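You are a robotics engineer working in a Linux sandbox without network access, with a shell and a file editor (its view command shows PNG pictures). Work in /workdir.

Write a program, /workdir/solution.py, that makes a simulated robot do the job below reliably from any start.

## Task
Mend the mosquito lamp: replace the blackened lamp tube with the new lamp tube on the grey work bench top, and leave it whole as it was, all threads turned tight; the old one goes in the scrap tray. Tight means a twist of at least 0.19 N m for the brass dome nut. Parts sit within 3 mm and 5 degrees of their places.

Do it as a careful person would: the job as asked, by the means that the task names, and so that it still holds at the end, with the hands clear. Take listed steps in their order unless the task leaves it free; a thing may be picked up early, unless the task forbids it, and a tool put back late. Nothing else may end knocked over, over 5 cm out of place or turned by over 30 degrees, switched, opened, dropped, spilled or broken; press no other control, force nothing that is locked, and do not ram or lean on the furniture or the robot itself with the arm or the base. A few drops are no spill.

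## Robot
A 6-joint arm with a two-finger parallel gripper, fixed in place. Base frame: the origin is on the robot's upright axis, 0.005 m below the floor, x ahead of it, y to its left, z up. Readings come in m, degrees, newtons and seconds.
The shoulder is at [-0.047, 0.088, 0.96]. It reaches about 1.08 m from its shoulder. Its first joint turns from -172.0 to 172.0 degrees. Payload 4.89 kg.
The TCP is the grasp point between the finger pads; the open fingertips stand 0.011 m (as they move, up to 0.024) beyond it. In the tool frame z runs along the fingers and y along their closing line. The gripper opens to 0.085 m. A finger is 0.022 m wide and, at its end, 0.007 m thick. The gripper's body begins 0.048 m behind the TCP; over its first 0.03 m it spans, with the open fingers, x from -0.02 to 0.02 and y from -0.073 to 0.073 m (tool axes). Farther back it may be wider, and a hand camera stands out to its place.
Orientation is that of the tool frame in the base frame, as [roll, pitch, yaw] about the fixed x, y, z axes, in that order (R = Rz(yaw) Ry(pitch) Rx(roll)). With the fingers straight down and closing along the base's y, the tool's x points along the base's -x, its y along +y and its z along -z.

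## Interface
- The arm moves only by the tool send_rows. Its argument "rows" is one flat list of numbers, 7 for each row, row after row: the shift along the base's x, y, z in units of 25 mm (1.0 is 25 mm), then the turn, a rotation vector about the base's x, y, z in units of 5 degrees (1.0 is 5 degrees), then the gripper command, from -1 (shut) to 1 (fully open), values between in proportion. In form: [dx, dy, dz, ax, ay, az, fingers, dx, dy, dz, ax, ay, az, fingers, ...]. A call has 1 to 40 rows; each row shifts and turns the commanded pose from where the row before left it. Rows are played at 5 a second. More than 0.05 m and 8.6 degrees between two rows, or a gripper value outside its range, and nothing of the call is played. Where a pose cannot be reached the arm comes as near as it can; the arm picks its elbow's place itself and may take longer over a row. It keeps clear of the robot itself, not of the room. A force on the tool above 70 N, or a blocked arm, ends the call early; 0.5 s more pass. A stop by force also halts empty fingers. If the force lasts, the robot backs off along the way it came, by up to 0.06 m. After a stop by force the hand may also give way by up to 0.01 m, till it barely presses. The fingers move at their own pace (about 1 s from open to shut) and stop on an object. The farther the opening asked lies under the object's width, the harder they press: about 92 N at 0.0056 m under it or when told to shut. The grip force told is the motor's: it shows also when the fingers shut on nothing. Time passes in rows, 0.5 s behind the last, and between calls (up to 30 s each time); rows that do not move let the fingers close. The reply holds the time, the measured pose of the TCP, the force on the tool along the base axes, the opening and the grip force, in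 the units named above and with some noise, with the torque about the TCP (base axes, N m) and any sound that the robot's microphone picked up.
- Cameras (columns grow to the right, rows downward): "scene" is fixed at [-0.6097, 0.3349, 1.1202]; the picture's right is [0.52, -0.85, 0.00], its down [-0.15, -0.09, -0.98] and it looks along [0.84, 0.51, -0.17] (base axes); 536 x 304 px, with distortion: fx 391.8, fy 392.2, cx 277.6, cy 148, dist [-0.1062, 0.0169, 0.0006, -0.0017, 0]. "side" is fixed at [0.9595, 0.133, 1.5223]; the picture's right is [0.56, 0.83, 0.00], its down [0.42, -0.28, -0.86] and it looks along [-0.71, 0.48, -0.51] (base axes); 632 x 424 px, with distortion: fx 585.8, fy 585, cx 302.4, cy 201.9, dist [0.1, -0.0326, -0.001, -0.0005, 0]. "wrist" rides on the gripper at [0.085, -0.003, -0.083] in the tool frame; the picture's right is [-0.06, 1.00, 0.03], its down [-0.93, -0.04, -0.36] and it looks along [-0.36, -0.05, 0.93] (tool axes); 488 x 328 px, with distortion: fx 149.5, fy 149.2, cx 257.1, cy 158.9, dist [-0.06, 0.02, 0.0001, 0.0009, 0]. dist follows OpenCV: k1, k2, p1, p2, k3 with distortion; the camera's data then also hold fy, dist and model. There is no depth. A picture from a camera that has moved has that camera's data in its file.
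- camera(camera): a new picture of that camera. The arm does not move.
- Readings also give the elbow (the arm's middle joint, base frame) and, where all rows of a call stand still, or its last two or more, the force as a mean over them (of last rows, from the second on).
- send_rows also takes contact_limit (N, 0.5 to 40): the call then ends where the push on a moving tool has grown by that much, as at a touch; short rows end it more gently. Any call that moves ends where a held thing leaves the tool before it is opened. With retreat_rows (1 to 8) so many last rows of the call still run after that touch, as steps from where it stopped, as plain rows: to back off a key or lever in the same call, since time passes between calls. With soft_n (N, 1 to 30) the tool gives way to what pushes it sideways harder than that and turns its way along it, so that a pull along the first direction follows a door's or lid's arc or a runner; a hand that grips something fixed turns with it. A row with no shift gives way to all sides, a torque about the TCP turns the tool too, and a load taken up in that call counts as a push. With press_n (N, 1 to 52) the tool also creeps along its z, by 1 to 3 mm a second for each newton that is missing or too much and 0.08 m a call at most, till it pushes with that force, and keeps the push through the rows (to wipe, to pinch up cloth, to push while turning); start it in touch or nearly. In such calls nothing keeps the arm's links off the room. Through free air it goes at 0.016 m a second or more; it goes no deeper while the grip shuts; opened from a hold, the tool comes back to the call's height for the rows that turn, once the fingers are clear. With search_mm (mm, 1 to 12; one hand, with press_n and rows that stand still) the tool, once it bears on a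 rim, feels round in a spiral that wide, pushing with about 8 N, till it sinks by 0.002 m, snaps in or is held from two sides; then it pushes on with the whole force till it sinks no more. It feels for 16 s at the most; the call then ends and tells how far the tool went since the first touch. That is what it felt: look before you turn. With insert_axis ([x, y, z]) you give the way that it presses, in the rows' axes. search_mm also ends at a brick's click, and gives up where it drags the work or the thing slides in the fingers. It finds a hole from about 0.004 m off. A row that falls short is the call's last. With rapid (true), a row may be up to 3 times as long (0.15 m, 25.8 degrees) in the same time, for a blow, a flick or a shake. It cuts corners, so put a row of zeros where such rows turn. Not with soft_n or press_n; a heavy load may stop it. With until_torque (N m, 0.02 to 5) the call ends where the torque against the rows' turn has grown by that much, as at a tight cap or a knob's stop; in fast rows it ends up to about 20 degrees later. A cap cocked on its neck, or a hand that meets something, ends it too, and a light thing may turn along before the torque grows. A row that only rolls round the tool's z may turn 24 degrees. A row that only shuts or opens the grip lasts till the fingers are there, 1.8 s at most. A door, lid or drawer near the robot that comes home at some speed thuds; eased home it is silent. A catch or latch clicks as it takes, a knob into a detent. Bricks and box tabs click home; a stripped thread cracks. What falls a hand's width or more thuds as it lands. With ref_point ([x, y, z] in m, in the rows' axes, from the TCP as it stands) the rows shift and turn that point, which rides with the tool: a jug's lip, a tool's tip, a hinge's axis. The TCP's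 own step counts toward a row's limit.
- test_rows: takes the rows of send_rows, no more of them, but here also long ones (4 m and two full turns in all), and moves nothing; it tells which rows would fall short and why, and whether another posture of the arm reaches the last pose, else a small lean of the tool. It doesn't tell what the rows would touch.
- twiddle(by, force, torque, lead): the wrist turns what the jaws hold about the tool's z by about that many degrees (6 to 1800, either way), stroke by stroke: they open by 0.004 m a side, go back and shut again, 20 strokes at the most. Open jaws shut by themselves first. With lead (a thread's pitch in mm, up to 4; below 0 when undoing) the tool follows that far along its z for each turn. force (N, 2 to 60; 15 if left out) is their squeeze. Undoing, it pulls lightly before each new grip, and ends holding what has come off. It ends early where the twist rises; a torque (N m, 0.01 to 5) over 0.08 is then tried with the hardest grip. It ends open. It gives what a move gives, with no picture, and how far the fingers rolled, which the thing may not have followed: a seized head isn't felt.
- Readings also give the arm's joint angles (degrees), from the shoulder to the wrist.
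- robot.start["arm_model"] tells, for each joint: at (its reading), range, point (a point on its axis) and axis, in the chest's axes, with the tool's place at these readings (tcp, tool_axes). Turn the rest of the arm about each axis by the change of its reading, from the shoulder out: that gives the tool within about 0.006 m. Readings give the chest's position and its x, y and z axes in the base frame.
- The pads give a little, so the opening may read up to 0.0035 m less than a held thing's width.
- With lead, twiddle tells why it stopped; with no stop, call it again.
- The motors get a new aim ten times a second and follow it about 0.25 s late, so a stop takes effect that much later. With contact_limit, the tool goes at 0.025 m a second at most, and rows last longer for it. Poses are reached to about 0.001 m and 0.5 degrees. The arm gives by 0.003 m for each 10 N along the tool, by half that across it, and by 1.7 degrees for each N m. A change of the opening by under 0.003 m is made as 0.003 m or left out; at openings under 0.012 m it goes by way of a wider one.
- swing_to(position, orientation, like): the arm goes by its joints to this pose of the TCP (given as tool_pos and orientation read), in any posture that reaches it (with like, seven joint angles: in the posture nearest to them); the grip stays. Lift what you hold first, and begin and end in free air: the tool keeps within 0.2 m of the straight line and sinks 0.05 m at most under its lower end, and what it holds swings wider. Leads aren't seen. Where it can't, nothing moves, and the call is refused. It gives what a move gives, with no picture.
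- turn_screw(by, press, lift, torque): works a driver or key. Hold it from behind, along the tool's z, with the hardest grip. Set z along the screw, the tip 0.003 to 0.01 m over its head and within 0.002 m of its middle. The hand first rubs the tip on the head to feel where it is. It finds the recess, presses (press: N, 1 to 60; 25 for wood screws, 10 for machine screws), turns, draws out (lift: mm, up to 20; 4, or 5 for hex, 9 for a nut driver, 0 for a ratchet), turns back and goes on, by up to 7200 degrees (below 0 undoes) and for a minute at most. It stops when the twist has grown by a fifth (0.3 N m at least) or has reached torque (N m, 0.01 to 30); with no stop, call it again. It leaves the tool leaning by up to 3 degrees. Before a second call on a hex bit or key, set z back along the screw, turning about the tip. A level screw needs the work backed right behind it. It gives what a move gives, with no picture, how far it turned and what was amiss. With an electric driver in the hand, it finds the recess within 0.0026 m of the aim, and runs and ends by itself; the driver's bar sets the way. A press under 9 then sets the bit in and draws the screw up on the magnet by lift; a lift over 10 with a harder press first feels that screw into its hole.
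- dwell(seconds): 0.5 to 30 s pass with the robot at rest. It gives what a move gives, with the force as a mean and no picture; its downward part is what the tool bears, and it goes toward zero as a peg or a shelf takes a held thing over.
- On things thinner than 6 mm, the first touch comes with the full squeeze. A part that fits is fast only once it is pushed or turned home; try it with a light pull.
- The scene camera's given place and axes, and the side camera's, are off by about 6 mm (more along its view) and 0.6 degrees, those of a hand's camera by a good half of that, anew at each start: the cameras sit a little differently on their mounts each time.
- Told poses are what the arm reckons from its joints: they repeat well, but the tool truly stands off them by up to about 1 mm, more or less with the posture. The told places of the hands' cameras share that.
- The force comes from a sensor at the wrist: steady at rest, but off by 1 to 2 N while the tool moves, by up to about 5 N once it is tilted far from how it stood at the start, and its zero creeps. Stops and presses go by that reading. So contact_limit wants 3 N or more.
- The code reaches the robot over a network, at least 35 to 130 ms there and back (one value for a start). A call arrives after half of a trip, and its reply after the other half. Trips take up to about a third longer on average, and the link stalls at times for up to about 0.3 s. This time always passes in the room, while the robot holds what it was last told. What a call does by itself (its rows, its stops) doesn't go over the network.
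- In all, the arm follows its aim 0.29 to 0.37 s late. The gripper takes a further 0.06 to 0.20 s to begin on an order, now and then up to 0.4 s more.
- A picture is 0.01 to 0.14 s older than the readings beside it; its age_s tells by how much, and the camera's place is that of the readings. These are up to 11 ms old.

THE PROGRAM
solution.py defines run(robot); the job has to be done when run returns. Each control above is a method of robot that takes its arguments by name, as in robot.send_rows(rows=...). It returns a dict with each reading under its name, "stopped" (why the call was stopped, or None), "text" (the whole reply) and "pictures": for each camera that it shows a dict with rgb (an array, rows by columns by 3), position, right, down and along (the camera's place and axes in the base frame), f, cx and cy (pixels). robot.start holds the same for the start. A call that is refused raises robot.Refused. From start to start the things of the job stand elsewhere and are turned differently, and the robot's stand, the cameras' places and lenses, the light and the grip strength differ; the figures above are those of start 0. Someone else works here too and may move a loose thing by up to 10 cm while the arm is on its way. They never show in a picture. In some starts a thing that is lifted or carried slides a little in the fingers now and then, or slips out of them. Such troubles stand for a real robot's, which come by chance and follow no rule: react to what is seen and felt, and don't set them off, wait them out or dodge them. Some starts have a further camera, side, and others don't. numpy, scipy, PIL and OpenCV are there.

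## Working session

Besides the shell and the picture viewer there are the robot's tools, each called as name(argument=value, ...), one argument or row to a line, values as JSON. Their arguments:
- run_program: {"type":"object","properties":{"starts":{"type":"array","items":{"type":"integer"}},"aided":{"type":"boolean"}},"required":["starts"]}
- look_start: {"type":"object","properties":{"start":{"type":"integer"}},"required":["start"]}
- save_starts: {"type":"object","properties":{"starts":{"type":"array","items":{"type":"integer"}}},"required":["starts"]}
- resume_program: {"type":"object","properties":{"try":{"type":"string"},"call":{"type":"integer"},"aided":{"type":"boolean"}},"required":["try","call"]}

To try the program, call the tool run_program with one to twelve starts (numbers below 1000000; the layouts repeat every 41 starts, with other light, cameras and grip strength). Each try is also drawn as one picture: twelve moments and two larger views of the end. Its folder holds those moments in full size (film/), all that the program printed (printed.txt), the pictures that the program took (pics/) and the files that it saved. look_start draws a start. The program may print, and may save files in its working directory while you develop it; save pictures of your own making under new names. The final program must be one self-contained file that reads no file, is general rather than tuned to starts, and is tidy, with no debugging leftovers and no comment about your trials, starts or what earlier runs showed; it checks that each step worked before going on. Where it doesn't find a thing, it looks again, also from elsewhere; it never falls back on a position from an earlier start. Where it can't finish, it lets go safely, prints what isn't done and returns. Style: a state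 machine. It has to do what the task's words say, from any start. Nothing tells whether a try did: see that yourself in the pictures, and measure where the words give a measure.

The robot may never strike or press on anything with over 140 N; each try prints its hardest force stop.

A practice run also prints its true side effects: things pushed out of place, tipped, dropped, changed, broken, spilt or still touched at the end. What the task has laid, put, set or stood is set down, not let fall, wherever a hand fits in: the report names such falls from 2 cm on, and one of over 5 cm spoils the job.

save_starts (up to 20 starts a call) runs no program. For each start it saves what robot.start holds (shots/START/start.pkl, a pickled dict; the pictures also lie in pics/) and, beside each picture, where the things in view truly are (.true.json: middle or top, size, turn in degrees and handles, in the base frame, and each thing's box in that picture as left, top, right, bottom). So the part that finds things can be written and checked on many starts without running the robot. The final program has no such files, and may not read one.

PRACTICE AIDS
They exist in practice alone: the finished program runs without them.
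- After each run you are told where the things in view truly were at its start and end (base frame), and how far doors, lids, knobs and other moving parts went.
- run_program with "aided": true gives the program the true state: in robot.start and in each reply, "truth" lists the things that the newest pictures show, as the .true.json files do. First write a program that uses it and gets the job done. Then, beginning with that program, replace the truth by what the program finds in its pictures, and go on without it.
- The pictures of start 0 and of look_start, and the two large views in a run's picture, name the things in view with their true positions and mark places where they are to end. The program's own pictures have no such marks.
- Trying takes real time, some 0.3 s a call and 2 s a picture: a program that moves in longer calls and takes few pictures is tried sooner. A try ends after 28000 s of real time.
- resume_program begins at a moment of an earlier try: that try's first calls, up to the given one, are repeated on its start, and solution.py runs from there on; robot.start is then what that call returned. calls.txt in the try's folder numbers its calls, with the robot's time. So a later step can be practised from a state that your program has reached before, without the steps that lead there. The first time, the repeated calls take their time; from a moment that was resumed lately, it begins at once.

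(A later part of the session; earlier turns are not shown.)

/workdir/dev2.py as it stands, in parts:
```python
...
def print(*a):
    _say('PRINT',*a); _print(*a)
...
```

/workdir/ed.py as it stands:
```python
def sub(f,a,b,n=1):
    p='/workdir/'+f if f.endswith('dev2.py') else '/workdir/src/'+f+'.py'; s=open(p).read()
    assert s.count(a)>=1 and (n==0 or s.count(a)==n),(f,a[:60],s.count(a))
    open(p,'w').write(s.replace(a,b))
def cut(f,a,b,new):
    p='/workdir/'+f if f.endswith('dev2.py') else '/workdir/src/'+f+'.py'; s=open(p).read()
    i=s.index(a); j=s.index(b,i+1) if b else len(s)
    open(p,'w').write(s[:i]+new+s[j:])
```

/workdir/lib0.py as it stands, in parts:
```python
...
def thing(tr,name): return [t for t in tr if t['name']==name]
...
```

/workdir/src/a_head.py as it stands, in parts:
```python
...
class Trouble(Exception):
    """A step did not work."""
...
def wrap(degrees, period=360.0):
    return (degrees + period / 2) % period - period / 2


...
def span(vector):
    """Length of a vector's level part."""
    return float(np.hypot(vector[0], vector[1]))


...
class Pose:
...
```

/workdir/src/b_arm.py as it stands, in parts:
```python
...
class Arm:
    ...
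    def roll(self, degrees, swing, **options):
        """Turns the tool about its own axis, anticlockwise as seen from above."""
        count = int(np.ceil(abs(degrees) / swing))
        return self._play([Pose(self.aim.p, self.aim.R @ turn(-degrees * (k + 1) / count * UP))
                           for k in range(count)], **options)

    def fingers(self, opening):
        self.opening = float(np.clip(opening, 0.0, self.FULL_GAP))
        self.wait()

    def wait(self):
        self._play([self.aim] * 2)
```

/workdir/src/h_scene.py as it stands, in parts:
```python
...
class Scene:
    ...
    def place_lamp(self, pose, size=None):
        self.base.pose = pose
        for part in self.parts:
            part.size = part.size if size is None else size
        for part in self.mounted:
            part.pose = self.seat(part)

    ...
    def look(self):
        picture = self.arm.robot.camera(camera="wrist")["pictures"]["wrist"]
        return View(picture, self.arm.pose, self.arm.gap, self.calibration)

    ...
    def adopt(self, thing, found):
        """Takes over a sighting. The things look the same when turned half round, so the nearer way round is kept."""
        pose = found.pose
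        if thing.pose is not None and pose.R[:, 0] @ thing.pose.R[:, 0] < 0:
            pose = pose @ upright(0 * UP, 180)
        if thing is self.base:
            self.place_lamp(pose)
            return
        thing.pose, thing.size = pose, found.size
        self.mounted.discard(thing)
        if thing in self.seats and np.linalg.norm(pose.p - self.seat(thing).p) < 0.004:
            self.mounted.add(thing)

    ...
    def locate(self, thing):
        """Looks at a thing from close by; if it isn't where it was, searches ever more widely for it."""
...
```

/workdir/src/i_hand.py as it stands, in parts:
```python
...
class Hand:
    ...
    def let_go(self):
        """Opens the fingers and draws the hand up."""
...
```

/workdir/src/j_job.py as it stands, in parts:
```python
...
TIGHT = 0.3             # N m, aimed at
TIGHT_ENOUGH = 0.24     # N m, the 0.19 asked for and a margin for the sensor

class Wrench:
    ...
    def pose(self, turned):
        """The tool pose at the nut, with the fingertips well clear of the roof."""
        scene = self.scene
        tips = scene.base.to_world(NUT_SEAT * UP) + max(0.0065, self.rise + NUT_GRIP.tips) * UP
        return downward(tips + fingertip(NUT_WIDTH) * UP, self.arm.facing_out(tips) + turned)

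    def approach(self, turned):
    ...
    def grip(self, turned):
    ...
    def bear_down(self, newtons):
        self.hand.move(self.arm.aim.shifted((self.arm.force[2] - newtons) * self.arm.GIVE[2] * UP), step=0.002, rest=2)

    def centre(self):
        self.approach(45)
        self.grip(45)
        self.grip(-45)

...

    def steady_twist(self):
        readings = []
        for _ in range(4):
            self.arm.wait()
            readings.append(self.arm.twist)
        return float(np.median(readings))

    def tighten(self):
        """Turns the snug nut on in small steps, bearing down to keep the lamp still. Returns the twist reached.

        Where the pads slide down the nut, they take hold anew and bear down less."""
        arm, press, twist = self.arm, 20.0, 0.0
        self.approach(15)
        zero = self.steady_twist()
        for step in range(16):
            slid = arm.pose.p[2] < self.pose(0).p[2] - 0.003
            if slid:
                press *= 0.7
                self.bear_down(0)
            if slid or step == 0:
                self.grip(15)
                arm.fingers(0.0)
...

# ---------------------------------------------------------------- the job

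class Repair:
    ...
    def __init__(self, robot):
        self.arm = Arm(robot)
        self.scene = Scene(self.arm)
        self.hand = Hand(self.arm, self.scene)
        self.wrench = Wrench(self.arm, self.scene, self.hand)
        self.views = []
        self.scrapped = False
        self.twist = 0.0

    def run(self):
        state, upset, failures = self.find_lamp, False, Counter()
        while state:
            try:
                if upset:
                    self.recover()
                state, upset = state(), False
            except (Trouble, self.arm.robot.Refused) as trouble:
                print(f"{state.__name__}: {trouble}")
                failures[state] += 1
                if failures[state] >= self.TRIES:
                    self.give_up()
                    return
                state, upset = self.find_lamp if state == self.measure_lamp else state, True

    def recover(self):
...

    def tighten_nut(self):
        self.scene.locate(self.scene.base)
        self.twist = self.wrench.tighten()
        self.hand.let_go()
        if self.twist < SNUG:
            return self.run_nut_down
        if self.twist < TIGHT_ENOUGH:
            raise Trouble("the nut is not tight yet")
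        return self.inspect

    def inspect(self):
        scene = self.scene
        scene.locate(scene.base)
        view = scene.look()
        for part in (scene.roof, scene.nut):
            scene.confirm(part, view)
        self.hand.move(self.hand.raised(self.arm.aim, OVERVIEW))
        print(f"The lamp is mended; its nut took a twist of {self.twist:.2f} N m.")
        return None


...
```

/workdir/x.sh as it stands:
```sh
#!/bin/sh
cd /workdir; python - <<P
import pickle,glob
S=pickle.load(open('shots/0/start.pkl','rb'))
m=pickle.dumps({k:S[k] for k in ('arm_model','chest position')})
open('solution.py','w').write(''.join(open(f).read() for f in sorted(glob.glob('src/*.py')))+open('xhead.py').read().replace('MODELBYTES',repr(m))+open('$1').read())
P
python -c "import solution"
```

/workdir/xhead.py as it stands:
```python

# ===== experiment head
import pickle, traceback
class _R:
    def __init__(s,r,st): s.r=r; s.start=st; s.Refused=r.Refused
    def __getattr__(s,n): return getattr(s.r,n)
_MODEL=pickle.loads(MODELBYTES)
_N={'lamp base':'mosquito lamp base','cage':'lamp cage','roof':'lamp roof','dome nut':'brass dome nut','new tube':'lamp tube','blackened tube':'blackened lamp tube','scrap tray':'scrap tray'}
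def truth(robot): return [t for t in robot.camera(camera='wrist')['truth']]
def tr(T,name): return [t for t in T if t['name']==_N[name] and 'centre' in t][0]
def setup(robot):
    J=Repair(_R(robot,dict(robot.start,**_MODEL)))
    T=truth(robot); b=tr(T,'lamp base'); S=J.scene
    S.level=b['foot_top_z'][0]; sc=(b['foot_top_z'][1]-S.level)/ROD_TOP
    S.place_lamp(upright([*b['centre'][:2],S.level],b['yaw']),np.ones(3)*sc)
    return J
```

```bash
cd /workdir && python - <<'E'
from ed import *
cut('j_job','    def steady_twist(self):','# ---------------------------------------------------------------- the job','''    def steady_twist(self):
        readings = []
        for _ in range(3):
            self.arm.wait()
            readings.append(self.arm.twist)
        return float(np.median(readings))

    def tighten(self, twist, press):
        """Turns the snug nut on up to a twist, bearing down to keep the lamp still. Returns whether it bore that."""
        arm = self.arm
        self.centre()
        arm.fingers(0.0)
        at_rest = np.clip(self.steady_twist(), -0.1, 0.1)
        self.bear_down(press)
        self.bear_down(press)
        stopped = arm.roll(-18, 2, until_torque=float(twist - at_rest))
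        self.hand.let_go()
        return bool(stopped)


''')
cut('j_job','    def tighten_nut(self):','    def inspect','''    def tighten_nut(self):
        """The nut has to bear the twist twice. If the lamp turns along, the hand bears down harder."""
        scene, press, borne = self.scene, 16.0, []
        for twist in (TIGHT, TIGHT, TIGHT, TIGHT_ENOUGH, TIGHT_ENOUGH):
            yaw = scene.base.pose.yaw
            if self.wrench.tighten(twist, press):
                borne.append(twist)
            scene.locate(scene.base)
            if len(borne) == 2:
                self.twist = min(borne)
                return self.inspect
            if abs(wrap(scene.base.pose.yaw - yaw)) > 3:
                press = min(press + 12, 40)
        raise Trouble("the nut does not get tight")

''')
sub('j_job','''        scene = self.scene
        scene.locate(scene.base)
        view = scene.look()
''','''        scene = self.scene
        view = scene.look()
''')
sub('j_job','TIGHT_ENOUGH = 0.24 ','TIGHT_ENOUGH = 0.23 ')
sub('j_job','''                state, upset = self.find_lamp if state == self.measure_lamp else state, True
''','''                state, upset = self.step_back.get(state, state), True
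''')
sub('j_job','''        self.twist = 0.0
''','''        self.twist = 0.0
        self.step_back = {self.measure_lamp: self.find_lamp, self.tighten_nut: self.run_nut_down}
''')
sub('j_job','max(0.0065, self.rise','max(0.007, self.rise')
sub('h_scene','''        if thing is self.base:
            self.place_lamp(pose)
            return
''','''        if thing is self.base:
            unmoved = span(pose.p - thing.pose.p) < 0.002
            self.place_lamp(Pose(thing.pose.p, pose.R) if unmoved else pose)
            return
''')
E
cat > e12.py <<'E'
def run(robot):
    J=setup(robot); A,W,S=J.arm,J.wrench,J.scene
    def ang():
        T=truth(robot); return tr(T,'dome nut')['yaw']-tr(T,'lamp base')['yaw'],tr(T,'lamp base')['yaw']
    def reset():
        W.centre(); A.fingers(0); W.bear_down(15); W.bear_down(15); A.roll(60,4); W.bear_down(0); W.grip(40)
    a1=ang()[0]
    reset(); W.bear_down(2); A.roll(-80,2,until_torque=0.04); a0=ang()[0]
    rel=lambda:'%d(%d)'%(lambda a:(-wrap(a[0]-a0),a[1]))(ang())
    print('first snug',-wrap(a1-a0))
    for k in range(3):
        reset(); W.bear_down(8); A.roll(-90-7*k,8,until_torque=0.1); o=[rel()]; J.hand.let_go()
        for j in range(3):
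            r=W.tighten(0.3,16); o.append(rel()+'YN'[not r])
        print(*o)
E
./x.sh e12.py
```

```text
(no output)
```

resume_program(
  try="016_start50",
  call=416,
  aided=true,
)

```text
start 50: the program ran to its end; ended at 1466 s after 317 calls; force stops 0; side effects: none; picture: runs/019_start50/film.png
truly, at the start (base frame, m): mosquito lamp base middle [0.107, 0.641, 0.813], turned -16.0 degrees; lamp tube middle [-0.061, 0.845, 0.783], turned -162.0 degrees; lamp tube middle [0.087, 0.647, 0.802], turned -16.0 degrees; lamp cage middle [0.107, 0.641, 0.808], turned -16.0 degrees; lamp roof middle [0.107, 0.641, 0.866], turned -16.0 degrees; brass dome nut middle [0.107, 0.641, 0.887], turned -16.0 degrees; blackened lamp tube middle [0.128, 0.635, 0.802], turned -16.0 degrees; scrap tray top [0.103, 0.775, 0.741], turned -9.0 degrees; tennis ball middle [-0.21, 0.62, 0.773], turned -16.0 degrees; brown lost property dish middle [-0.21, 0.62, 0.749], turned -16.0 degrees; scrap tray middle [0.103, 0.775, 0.75], turned -9.0 degrees; yellow pump head middle [-0.204, 0.754, 0.747], turned -15.0 degrees
truly, at the end (base frame, m): mosquito lamp base middle [0.107, 0.641, 0.813], turned -17.0 degrees; lamp tube middle [0.128, 0.635, 0.802], turned -17.0 degrees; lamp tube middle [0.087, 0.647, 0.802], turned -17.0 degrees; lamp cage middle [0.108, 0.64, 0.808], turned -17.0 degrees; lamp roof middle [0.108, 0.641, 0.866], turned -15.0 degrees; brass dome nut middle [0.107, 0.641, 0.887], turned -27.0 degrees; blackened lamp tube middle [0.108, 0.775, 0.747], turned 171.0 degrees; scrap tray top [0.099, 0.777, 0.741], turned -9.0 degrees; scrap tray middle [0.099, 0.777, 0.75], turned -9.0 degrees; tennis ball middle [-0.21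, 0.62, 0.773], turned -16.0 degrees; brown lost property dish middle [-0.21, 0.62, 0.749], turned -16.0 degrees; yellow pump head middle [-0.204, 0.754, 0.747], turned -15.0 degrees; lamp leaflet middle [0.111, 1.018, 0.872], turned 4.0 degrees
first snug 17.0
21(-16) 25(-16)N 27(-16)N 27(-16)Y
19(-16) 23(-16)N 26(-16)Y 26(-17)Y
18(-17) 21(-17)N 25(-17)N 25(-17)Y
```

resume_program(
  try="016_start41",
  call=432,
  aided=true,
)

```text
start 41: the program ran to its end; ended at 1508 s after 325 calls; force stops 0; side effects: none; picture: runs/020_start41/film.png
truly, at the start (base frame, m): mosquito lamp base middle [0.078, 0.703, 0.825], turned -35.0 degrees; lamp tube middle [-0.016, 0.925, 0.793], turned 175.0 degrees; lamp tube middle [0.059, 0.716, 0.812], turned -35.0 degrees; lamp cage middle [0.078, 0.703, 0.819], turned -35.0 degrees; lamp roof middle [0.078, 0.703, 0.88], turned -35.0 degrees; brass dome nut middle [0.078, 0.703, 0.903], turned 88.0 degrees; blackened lamp tube middle [0.096, 0.69, 0.812], turned -35.0 degrees; scrap tray top [0.222, 0.839, 0.749], turned 0.0 degrees
truly, at the end (base frame, m): mosquito lamp base middle [0.082, 0.705, 0.825], turned -27.0 degrees; lamp tube middle [0.102, 0.694, 0.812], turned -26.0 degrees; lamp tube middle [0.062, 0.715, 0.812], turned -27.0 degrees; lamp cage middle [0.082, 0.704, 0.819], turned -28.0 degrees; lamp roof middle [0.082, 0.704, 0.88], turned -28.0 degrees; brass dome nut middle [0.082, 0.705, 0.902], turned 65.0 degrees; blackened lamp tube middle [0.228, 0.838, 0.756], turned 0.0 degrees; scrap tray top [0.222, 0.839, 0.749], turned 0.0 degrees; scrap tray middle [0.222, 0.839, 0.758], turned 0.0 degrees; tennis ball middle [-0.208, 0.721, 0.782], turned -59.0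 degrees; brown lost property dish middle [-0.208, 0.721, 0.758], turned -59.0 degrees; lamp leaflet middle [0.054, 1.12, 0.872], turned -3.0 degrees
first snug 19.0
19(-34) 31(-33)Y 38(-33)Y 40(-32)Y
20(-30) 36(-30)Y 37(-30)Y 38(-29)Y
18(-29) 27(-28)Y 35(-28)Y 36(-27)Y
```

resume_program(
  try="016_start54",
  call=390,
  aided=true,
)

```text
start 54: the program ran to its end; ended at 1355 s after 325 calls; force stops 0; side effects: none; picture: runs/021_start54/film.png
truly, at the start (base frame, m): mosquito lamp base middle [0.45, 0.499, 0.814], turned -50.0 degrees; lamp tube middle [0.333, 0.607, 0.781], turned -35.0 degrees; lamp tube middle [0.436, 0.516, 0.801], turned -50.0 degrees; lamp cage middle [0.45, 0.499, 0.808], turned -50.0 degrees; lamp roof middle [0.45, 0.499, 0.87], turned -50.0 degrees; brass dome nut middle [0.45, 0.499, 0.892], turned -50.0 degrees; blackened lamp tube middle [0.465, 0.481, 0.801], turned -50.0 degrees; scrap tray top [0.453, 0.687, 0.736], turned 122.0 degrees
truly, at the end (base frame, m): mosquito lamp base middle [0.451, 0.499, 0.814], turned -50.0 degrees; lamp tube middle [0.466, 0.481, 0.801], turned 131.0 degrees; lamp tube middle [0.436, 0.516, 0.801], turned -50.0 degrees; lamp cage middle [0.45, 0.499, 0.808], turned -51.0 degrees; lamp roof middle [0.45, 0.499, 0.87], turned -50.0 degrees; brass dome nut middle [0.451, 0.499, 0.892], turned 58.0 degrees; blackened lamp tube middle [0.451, 0.69, 0.744], turned -58.0 degrees; scrap tray top [0.453, 0.687, 0.736], turned 122.0 degrees; scrap tray middle [0.453, 0.687, 0.747], turned 122.0 degrees
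first snug 11.0
8(-50) 24(-50)Y 24(-50)Y 24(-50)Y
11(-50) 23(-50)Y 23(-50)Y 24(-50)Y
19(-50) 22(-50)Y 23(-50)Y 24(-50)Y
```

```bash
cd /workdir && ./mk.sh && wc -l src/*.py solution.py && cat mk.sh && ls runs | tail -30
```

```text
1761 solution.py
    92 src/a_head.py
   169 src/b_arm.py
    91 src/c_shapes.py
    92 src/d_things.py
   115 src/e_view.py
   121 src/f_fit.py
   158 src/g_search.py
   197 src/h_scene.py
   275 src/i_hand.py
   368 src/j_job.py
  1761 solution.py
  3439 total
#!/bin/sh
cd /workdir; if [ "$1" = final ]; then cat src/*.py > solution.py; else cat src/*.py dev2.py > solution.py; fi; python -c "import solution" && wc -l solution.py
014_start2
014_start3
014_start9
015_start1
015_start10
015_start13
015_start14
015_start16
015_start17
015_start19
015_start3
015_start5
015_start9
016_start17
016_start41
016_start42
016_start43
016_start44
016_start45
016_start46
016_start47
016_start48
016_start49
016_start50
016_start54
017_start50
018_start17
019_start50
020_start41
021_start54
```

```bash
cd /workdir && cat src/a_head.py src/b_arm.py src/c_shapes.py src/d_things.py
```

```text
"""Mend the mosquito lamp: take off nut, roof and cage, swap the blackened tube, build it up again."""
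from collections import Counter
from dataclasses import dataclass, field, replace
from functools import lru_cache

import cv2
import numpy as np
from scipy import ndimage
from scipy.spatial import ConvexHull, cKDTree
from scipy.spatial.transform import Rotation

UP = np.array([0.0, 0.0, 1.0])


class Trouble(Exception):
    """A step did not work."""


def heading(degrees):
    return np.array([np.cos(np.radians(degrees)), np.sin(np.radians(degrees)), 0.0])


def bearing(vector):
    return float(np.degrees(np.arctan2(vector[1], vector[0])))


def wrap(degrees, period=360.0):
    return (degrees + period / 2) % period - period / 2


def turn(vector):
    """Rotation matrix of a rotation vector in degrees."""
    return cv2.Rodrigues(np.radians(np.asarray(vector, float)))[0]


def turn_vector(matrix):
    return Rotation.from_matrix(matrix).as_rotvec(degrees=True)


def unit(vector):
    return vector / np.maximum(np.linalg.norm(vector, axis=-1, keepdims=True), 1e-12)


def flat(vector):
    return np.array([vector[0], vector[1], 0.0])


def span(vector):
    """Length of a vector's level part."""
    return float(np.hypot(vector[0], vector[1]))


@dataclass
class Pose:
    p: np.ndarray
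    R: np.ndarray

    def __matmul__(self, other):
        return Pose(self.p + self.R @ other.p, self.R @ other.R)

    def inverse(self):
        return Pose(-self.R.T @ self.p, self.R.T)

    def apply(self, points):
        return np.asarray(points, float) @ self.R.T + self.p

    def shifted(self, by):
        return Pose(self.p + by, self.R)

    def turned(self, vector, about):
        rotation = turn(vector)
        return Pose(about + rotation @ (self.p - about), rotation @ self.R)

    def at_height(self, z):
        return Pose(flat(self.p) + z * UP, self.R)

    @property
    def yaw(self):
        return bearing(self.R[:, 0])

    @property
    def tilt(self):
        return float(np.degrees(np.arccos(np.clip(self.R[2, 2], -1, 1))))


def upright(position, yaw):
    return Pose(np.array(position, float), turn(yaw * UP))


def downward(position, yaw, pitch=0.0):
    """Tool pose with the fingers down and the camera toward yaw; pitch above 0 raises the camera."""
    return Pose(np.array(position, float), turn(yaw * UP) @ turn([180, 0, 0]) @ turn([0, pitch, 0]))


# ---------------------------------------------------------------- the arm

class Reach:
    """Closed-form reach of the arm, from the joint model given at the start."""

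    SPARE = 0.01

    def __init__(self, start):
        model = start["arm_model"]
        point = np.array(model["point"]) + np.array(start["chest position"])
        axis = np.array(model["axis"])
        tcp = np.array(model["tcp"]) + np.array(start["chest position"])
        self.shoulder = point[0]
        self.hand = float((tcp - point[5]) @ axis[6])
        wrist = tcp - self.hand * axis[6]
        self.aside = float((wrist - point[0]) @ axis[1])
        self.ahead = abs(float((wrist - point[4]) @ axis[5]))
        links = np.diff(point[[1, 3, 4]], axis=0)
        self.length = float(np.linalg.norm(np.cross(links, axis[1]), axis=1).sum())
        self.roll_limit = min(abs(limit) for limit in model["range"][6])

    def outward(self, position):
        """Bearing of the arm's plane when the wrist is at this position."""
        offset = position - self.shoulder
        return bearing(offset) - np.degrees(np.arcsin(min(1.0, self.aside / max(span(offset), 1e-6))))

    def posture(self, pose):
        """The reach to spare (m) and the last joint's angle (degrees) at a tool pose."""
        wrist = pose.p - self.hand * pose.R[:, 2]
        across = heading(self.outward(wrist) + 90)
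        out = unit(np.cross(pose.R[:, 2], across))
        stretch = np.linalg.norm(np.cross(wrist - self.ahead * out - self.shoulder, across))
        roll = np.degrees(np.arctan2(np.cross(-out, pose.R[:, 0]) @ pose.R[:, 2], -out @ pose.R[:, 0]))
        return min(self.length - stretch, stretch - 0.28), float(roll)

    def allows(self, pose):
        slack, roll = self.posture(pose)
        return slack >= self.SPARE + 0.002 and abs(roll) <= self.roll_limit - 12

    def radius(self, z):
        """How far from the shoulder the tool reaches with ease at a height, its fingers down."""
        level = np.sqrt((self.length - 2 * self.SPARE) ** 2 - (z + self.hand - self.shoulder[2]) ** 2)
        return float(np.hypot(level + self.ahead, self.aside))

    def pulled_in(self, pose):
        """The nearest pose toward the robot that is within reach."""
        offset = flat(pose.p - self.shoulder)
        return pose.shifted(min(0.0, self.radius(pose.p[2]) - span(offset)) * unit(offset))

    def leaned(self, pose, pivot):
        """The pose, leaned toward the robot about a point of the tool as far as the reach needs it."""
        point = pose.apply(pivot)
        axis = np.cross(UP, unit(flat(self.shoulder - point)))
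        leaning = (pose.turned(angle * axis, point) for angle in np.arange(0, 40, 0.5))
        return next((choice for choice in leaning if self.posture(choice)[0] >= self.SPARE), pose)


class Arm:
    """Moves the tool to poses and keeps track of the commanded one."""

    FULL_GAP = 0.085
    GIVE = np.array([0.00015, 0.00015, 0.0003])

    def __init__(self, robot):
        self.robot = robot
        self.reading = robot.start
        self.reach = Reach(robot.start)
        self.aim = self.pose
        self.opening = self.gap
        self.pivot = np.zeros(3)

    @property
    def pose(self):
        angles = Rotation.from_euler("xyz", self.reading["orientation"], degrees=True)
        return Pose(np.array(self.reading["tool_pos"]), angles.as_matrix())

    @property
    def gap(self):
        return self.reading["finger_gap"]

    @property
    def squeeze(self):
        return self.reading["grasp_force"]

    @property
    def force(self):
        return np.array(self.reading.get("mean force", self.reading["contact_force"]))

    @property
    def twist(self):
        return self.reading["torque"][2]

    def facing_out(self, position):
        """The tool yaw that has the camera on the robot's side and the last joint in mid range."""
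        return self.reach.outward(position) + 180

    def _split(self, pose):
        """A tool orientation as a lean and a yaw that is unwrapped to suit the last joint."""
        axis = np.cross(-UP, pose.R[:, 2])
        lean = unit(axis) * np.degrees(np.arctan2(np.linalg.norm(axis), -pose.R[2, 2]))
        middle = self.facing_out(pose.p - self.reach.hand * pose.R[:, 2]) - self.reach.posture(pose)[1]
        return lean, middle + wrap(bearing((turn(-lean) @ pose.R)[:, 0]) - middle)

    def _between(self, first, last, step, swing):
        (lean0, yaw0), (lean1, yaw1) = self._split(first), self._split(last)
        angle = np.linalg.norm(lean1 - lean0) + abs(yaw1 - yaw0)
        count = int(np.ceil(max(1, np.linalg.norm(last.p - first.p) / step, angle / swing) - 1e-6))
        return [Pose(first.p + k * (last.p - first.p),
                     turn(lean0 + k * (lean1 - lean0)) @ downward(UP, yaw0 + k * (yaw1 - yaw0)).R)
                for k in np.arange(1, count + 1) / count]

    def _play(self, poses, **options):
        """Sends a row for each pose. Returns why the arm stopped, or None."""
        fingers = float(np.clip(2 * self.opening / self.FULL_GAP - 1, -1, 1))
        for begin in range(0, len(poses), 40):
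            rows, last = [], self.aim
            for pose in poses[begin:begin + 40]:
                rows += [*((pose.p - last.p) / 0.025), *(turn_vector(pose.R @ last.R.T) / 5), fingers]
                last = pose
            self.reading = self.robot.send_rows(rows=[float(value) for value in rows], **options)
            self.aim = last
            if self.reading["stopped"]:
                break
        self._track()
        return self.reading["stopped"]

    def _track(self):
        """Corrects the idea of the commanded pose where the robot has changed it by itself."""
        pose = self.pose
        if self.reading["stopped"]:
            self.aim = pose.shifted(-self.GIVE * self.force)
        elif np.linalg.norm(self.force) < 1.5 + 5 * span(pose.R[:, 2]):
            miss, twist = pose.p - self.aim.p, turn_vector(pose.R @ self.aim.R.T)
            self.aim = Pose(self.aim.p + miss - 0.9 * np.clip(miss, -0.001, 0.001),
                            turn(twist - 0.9 * np.clip(twist, -0.5, 0.5)) @ self.aim.R)

    def move(self, *goals, step=0.03, swing=8.0, rest=0, **options):
        """Goes through the goals in straight lines. Returns why the arm stopped, or None."""
        poses = [self.aim]
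        for first, last in zip((self.aim,) + goals, goals):
            for pose in self._between(first, last, step, swing):
                poses += self._between(poses[-1], self.reach.leaned(pose, self.pivot), 1.5 * step, 8.2)
        return self._play(poses[1:] + poses[-1:] * rest, **options)

    def nudge(self, by, **options):
        return self.move(self.aim.shifted(by), **options)

    def settle(self, goal):
        """Goes to a nearby pose and trims away what the pivot misses it by."""
        self.move(goal, step=0.005, rest=1)
        for _ in range(3):
            miss = flat(goal.apply(self.pivot) - self.pose.apply(self.pivot))
            if span(miss) > 0.0004:
                self.nudge(0.8 * miss, rest=1)

    def roll(self, degrees, swing, **options):
        """Turns the tool about its own axis, anticlockwise as seen from above."""
        count = int(np.ceil(abs(degrees) / swing))
        return self._play([Pose(self.aim.p, self.aim.R @ turn(-degrees * (k + 1) / count * UP))
                           for k in range(count)], **options)

    def fingers(self, opening):
        self.opening = float(np.clip(opening, 0.0, self.FULL_GAP))
        self.wait()

    def wait(self):
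        self._play([self.aim] * 2)


# ---------------------------------------------------------------- shapes

class Solid:
    """A convex piece of a thing, with points strewn along its edges."""

    def __init__(self, corners, spacing=0.003):
        self.corners = np.array(corners, float)
        hull = ConvexHull(self.corners)
        self.planes = np.unique(hull.equations.round(7), axis=0)
        self.middle = self.corners.mean(axis=0)
        self.radius = np.linalg.norm(self.corners - self.middle, axis=1).max()
        rows = []
        for face, neighbours in enumerate(hull.neighbors):
            for corner, other in enumerate(neighbours):
                normals = hull.equations[[face, other], :3]
                if other > face and normals[0] @ normals[1] < 0.9999:
                    first, last = self.corners[np.delete(hull.simplices[face], corner)]
                    length = np.linalg.norm(last - first)
                    count = max(1, round(length / spacing))
                    rows += [[*(first + (k + 0.5) / count * (last - first)), *((last - first) / count),
                              *normals.ravel()] for k in range(count)]
        self.points, self.steps, self.left, self.right = np.hsplit(np.array(rows), 4)
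        self.sharp = np.sum(self.left * self.right, axis=1) < 0.4

    def edges(self, eye):
        """Points, directions and weights of the outline and the creases that face an eye."""
        sight = eye - self.points
        left, right = np.sum(sight * self.left, axis=1) > 0, np.sum(sight * self.right, axis=1) > 0
        weight = (left != right) + 0.4 * (left & right & self.sharp)
        return self.points[weight > 0], self.steps[weight > 0], weight[weight > 0]

    def distance(self, points):
        return (points @ self.planes[:, :3].T + self.planes[:, 3]).max(axis=1)

    def hides(self, eye, points, margin):
        """Which of the points lie behind this solid when it is grown by a margin."""
        sight = points - eye
        near = np.linalg.norm(np.cross(unit(sight), self.middle - eye), axis=1) < self.radius + 2 * abs(margin)
        height = self.planes[:, :3] @ eye + self.planes[:, 3] - margin
        slope = sight[near] @ self.planes[:, :3].T + 1e-12
        crossing = -height / slope
        enter = np.where(slope < 0, crossing, 0).max(axis=1, initial=0)
        near[near] = enter < np.where(slope > 0, crossing, 1).min(axis=1, initial=1)
        return near


def block(x, y, z):
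    return Solid([(a, b, c) for a in x for b in y for c in z])


def either(half):
    return -half, half


def lathe(profile, x=0.0, y=0.0, sides=20):
    """A round solid from its (radius, height) pairs."""
    return Solid([radius * heading(angle) + (x, y, z) for radius, z in profile
                  for angle in np.linspace(0, 360, sides, endpoint=False)])


def slab(half_x, half_y, rounding, profile):
    """A solid with rounded corners from its (inset, height) pairs."""
    return Solid([(rounding - inset) * heading(angle) * (a, b, 0) + (a * (half_x - rounding), b * (half_y - rounding), z)
                  for inset, z in profile for a in (-1, 1) for b in (-1, 1) for angle in (0, 30, 60, 90)])


def walls(half_x, half_y, thickness, heights):
    signs = [(1, 1), (-1, 1), (-1, -1), (1, -1), (1, 1)]
    return [Solid([(a * (half_x - inset), b * (half_y - inset), z)
                   for a, b in signs[k:k + 2] for inset in (0, thickness) for z in heights]) for k in range(4)]


def fingertip(gap):
    """How far the fingertips stand beyond the TCP at an opening."""
    return float(np.interp(gap, [0.0, 0.027, 0.045, 0.055, 0.07, 0.085], [0.024, 0.0236, 0.0217, 0.02, 0.0163, 0.011]))


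@lru_cache
def gripper(gap):
    """The gripper's convex pieces in the tool frame."""
    tip, pad = fingertip(gap), gap / 2
    knuckle = tip - 0.038
    finger = [(0.011, pad, tip), (0.011, pad + 0.007, tip), (0.011, pad, knuckle), (0.011, pad + 0.016, knuckle)]
    links = [(0.014, pad, knuckle), (0.014, pad + 0.016, knuckle), (0.02, pad, tip - 0.05),
             (0.014, pad + 0.032, tip - 0.055), (0.02, 0.006, -0.085), (0.014, 0.05 + pad / 3, -0.085)]
    palm = [(0.02, 0.03, -0.048), (0.036, 0.04, -0.078), (0.036, 0.04, -0.15)]
    return ([Solid([(a * x, side * y, z) for x, y, z in piece for a in (-1, 1)], spacing=1.0)
             for piece in (finger, links) for side in (-1, 1)]
            + [Solid([(a * x, b * y, z) for x, y, z in palm for a in (-1, 1) for b in (-1, 1)], spacing=1.0)])


# The lamp's proportions (m); the size of the one at hand is found from the pictures.
BASE_TOP, SOCKET_TOP, SOCKET_X, ROD_TOP = 0.0195, 0.033, 0.0223, 0.1593
CAGE_HEIGHT, CAGE_HALF = 0.1093, (0.043, 0.0264)
ROOF_SEAT, ROOF_HALF, PLATE, BOSS_TOP, BOSS_WIDTH = 0.1235, (0.0565, 0.028), (0.008, 0.0095), 0.0235, 0.0312
NUT_SEAT, NUT_HEIGHT, NUT_WIDTH, THREAD, LEAD = 0.147, 0.0202, 0.0267, 0.006, 0.001
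TUBE_LENGTH, TUBE_WIDTH, TUBE_THICKNESS, FOOT_HALF, FOOT_TOP = 0.0965, 0.025, 0.0117, (0.0078, 0.0157), 0.0245
TRAY_HALF, TRAY_RIM, TRAY_FLOOR = (0.065, 0.0445), 0.0285, 0.004

BASE = [slab(0.0701, 0.0488, 0.005, [(0.002, 0.0), (0.0, 0.003), (0.0, BASE_TOP - 0.003), (0.002, BASE_TOP)]),
        block(either(0.0386), either(0.0228), (BASE_TOP, SOCKET_TOP)),
        lathe([(0.0025, SOCKET_TOP), (0.0025, ROD_TOP)], sides=10)]
CAGE = walls(*CAGE_HALF, 0.0026, (0.0, CAGE_HEIGHT))
ROOF = [block(either(ROOF_HALF[0]), either(ROOF_HALF[1]), PLATE),
        lathe([(BOSS_WIDTH / 2, PLATE[1]), (BOSS_WIDTH / 2, BOSS_TOP)]),
        *(block((side * 0.0445, side * ROOF_HALF[0]), either(ROOF_HALF[1]), (0.0, PLATE[0])) for side in (-1, 1))]
NUT = [lathe([(0.0138, 0.0), (0.0138, 0.017), (0.0097, 0.0188), (0.004, NUT_HEIGHT)])]
GLASS = [(TUBE_THICKNESS / 2, FOOT_TOP), (TUBE_THICKNESS / 2, TUBE_LENGTH - 0.0052),
         (0.005, TUBE_LENGTH - 0.0025), (0.002, TUBE_LENGTH)]
TUBE = [block(either(FOOT_HALF[0]), either(FOOT_HALF[1]), (0.0, FOOT_TOP)),
        *(lathe(GLASS, y=side * (TUBE_WIDTH - TUBE_THICKNESS) / 2, sides=14) for side in (-1, 1))]
TRAY = [slab(*TRAY_HALF, 0.01, [(0.002, 0.0), (0.0, TRAY_RIM)])]
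WRIST_AND_CAMERA = [lathe([(0.05, -0.15), (0.05, -0.3)], sides=8), block((0.03, 0.115), either(0.03), (-0.135, -0.07))]


@dataclass
class Grip:
    """A way to take a thing from above: the width between the pads, the fingertips' height, the tool's yaws."""
    width: float
    tips: float
    yaws: tuple


NUT_GRIP = Grip(NUT_WIDTH, 0.003, tuple(range(0, 360, 30)))
ROOF_GRIP = Grip(BOSS_WIDTH, PLATE[1] + 0.002, (90, 270))
CAGE_GRIP = Grip(2 * CAGE_HALF[1], CAGE_HEIGHT - 0.034, (0, 180))
TUBE_GRIP = Grip(TUBE_WIDTH, TUBE_LENGTH - 0.024, (0, 180))
TUBE_PINCH = Grip(TUBE_THICKNESS, TUBE_LENGTH - 0.024, (90, 270))


@dataclass
class Seating:
    """How a part goes into its seat: from how high, with what play (x, y, yaw), and from what height on it is home."""
    depth: float
    play: tuple
    home: float


TUBE_SEATING = Seating(SOCKET_TOP - BASE_TOP, (0.0006, 0.0006, 2.5), 0.005)
CAGE_SEATING = Seating(SOCKET_TOP - BASE_TOP, (0.0008, 0.0008, 1.5), 0.005)
ROOF_SEATING = Seating(ROD_TOP - BASE_TOP - CAGE_HEIGHT, (0.0007, 0.0007, 1.2), 0.0028)
NUT_SEATING = Seating(ROD_TOP - NUT_SEAT - THREAD, (0.0007, 0.0007, 90), 0.0028)


@dataclass(eq=False)
class Thing:
    name: str
    solids: list
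    colour: str = None
    pose: Pose = None
    size: np.ndarray = field(default_factory=lambda: np.ones(3))

    def to_world(self, points):
        return self.pose.apply(np.asarray(points) * self.size)

    def to_own(self, points):
        return self.pose.inverse().apply(points) / self.size

    def distance(self, points):
        own = self.to_own(points)
        return np.min([solid.distance(own) for solid in self.solids], axis=0)

    def hides(self, eye, points, margin):
        eye, points = self.to_own(eye), self.to_own(points)
        return np.any([solid.hides(eye, points, margin) for solid in self.solids], axis=0)

    def at(self, pose):
        return replace(self, pose=pose)

    @property
    def corners(self):
        return self.to_world(np.vstack([solid.corners for solid in self.solids]))

    @property
    def outline(self):
        return self.to_world(np.vstack([solid.points for solid in self.solids]))

    @property
    def middle(self):
        corners = np.vstack([solid.corners for solid in self.solids])
        return self.to_world((corners.min(axis=0) + corners.max(axis=0)) / 2)
```

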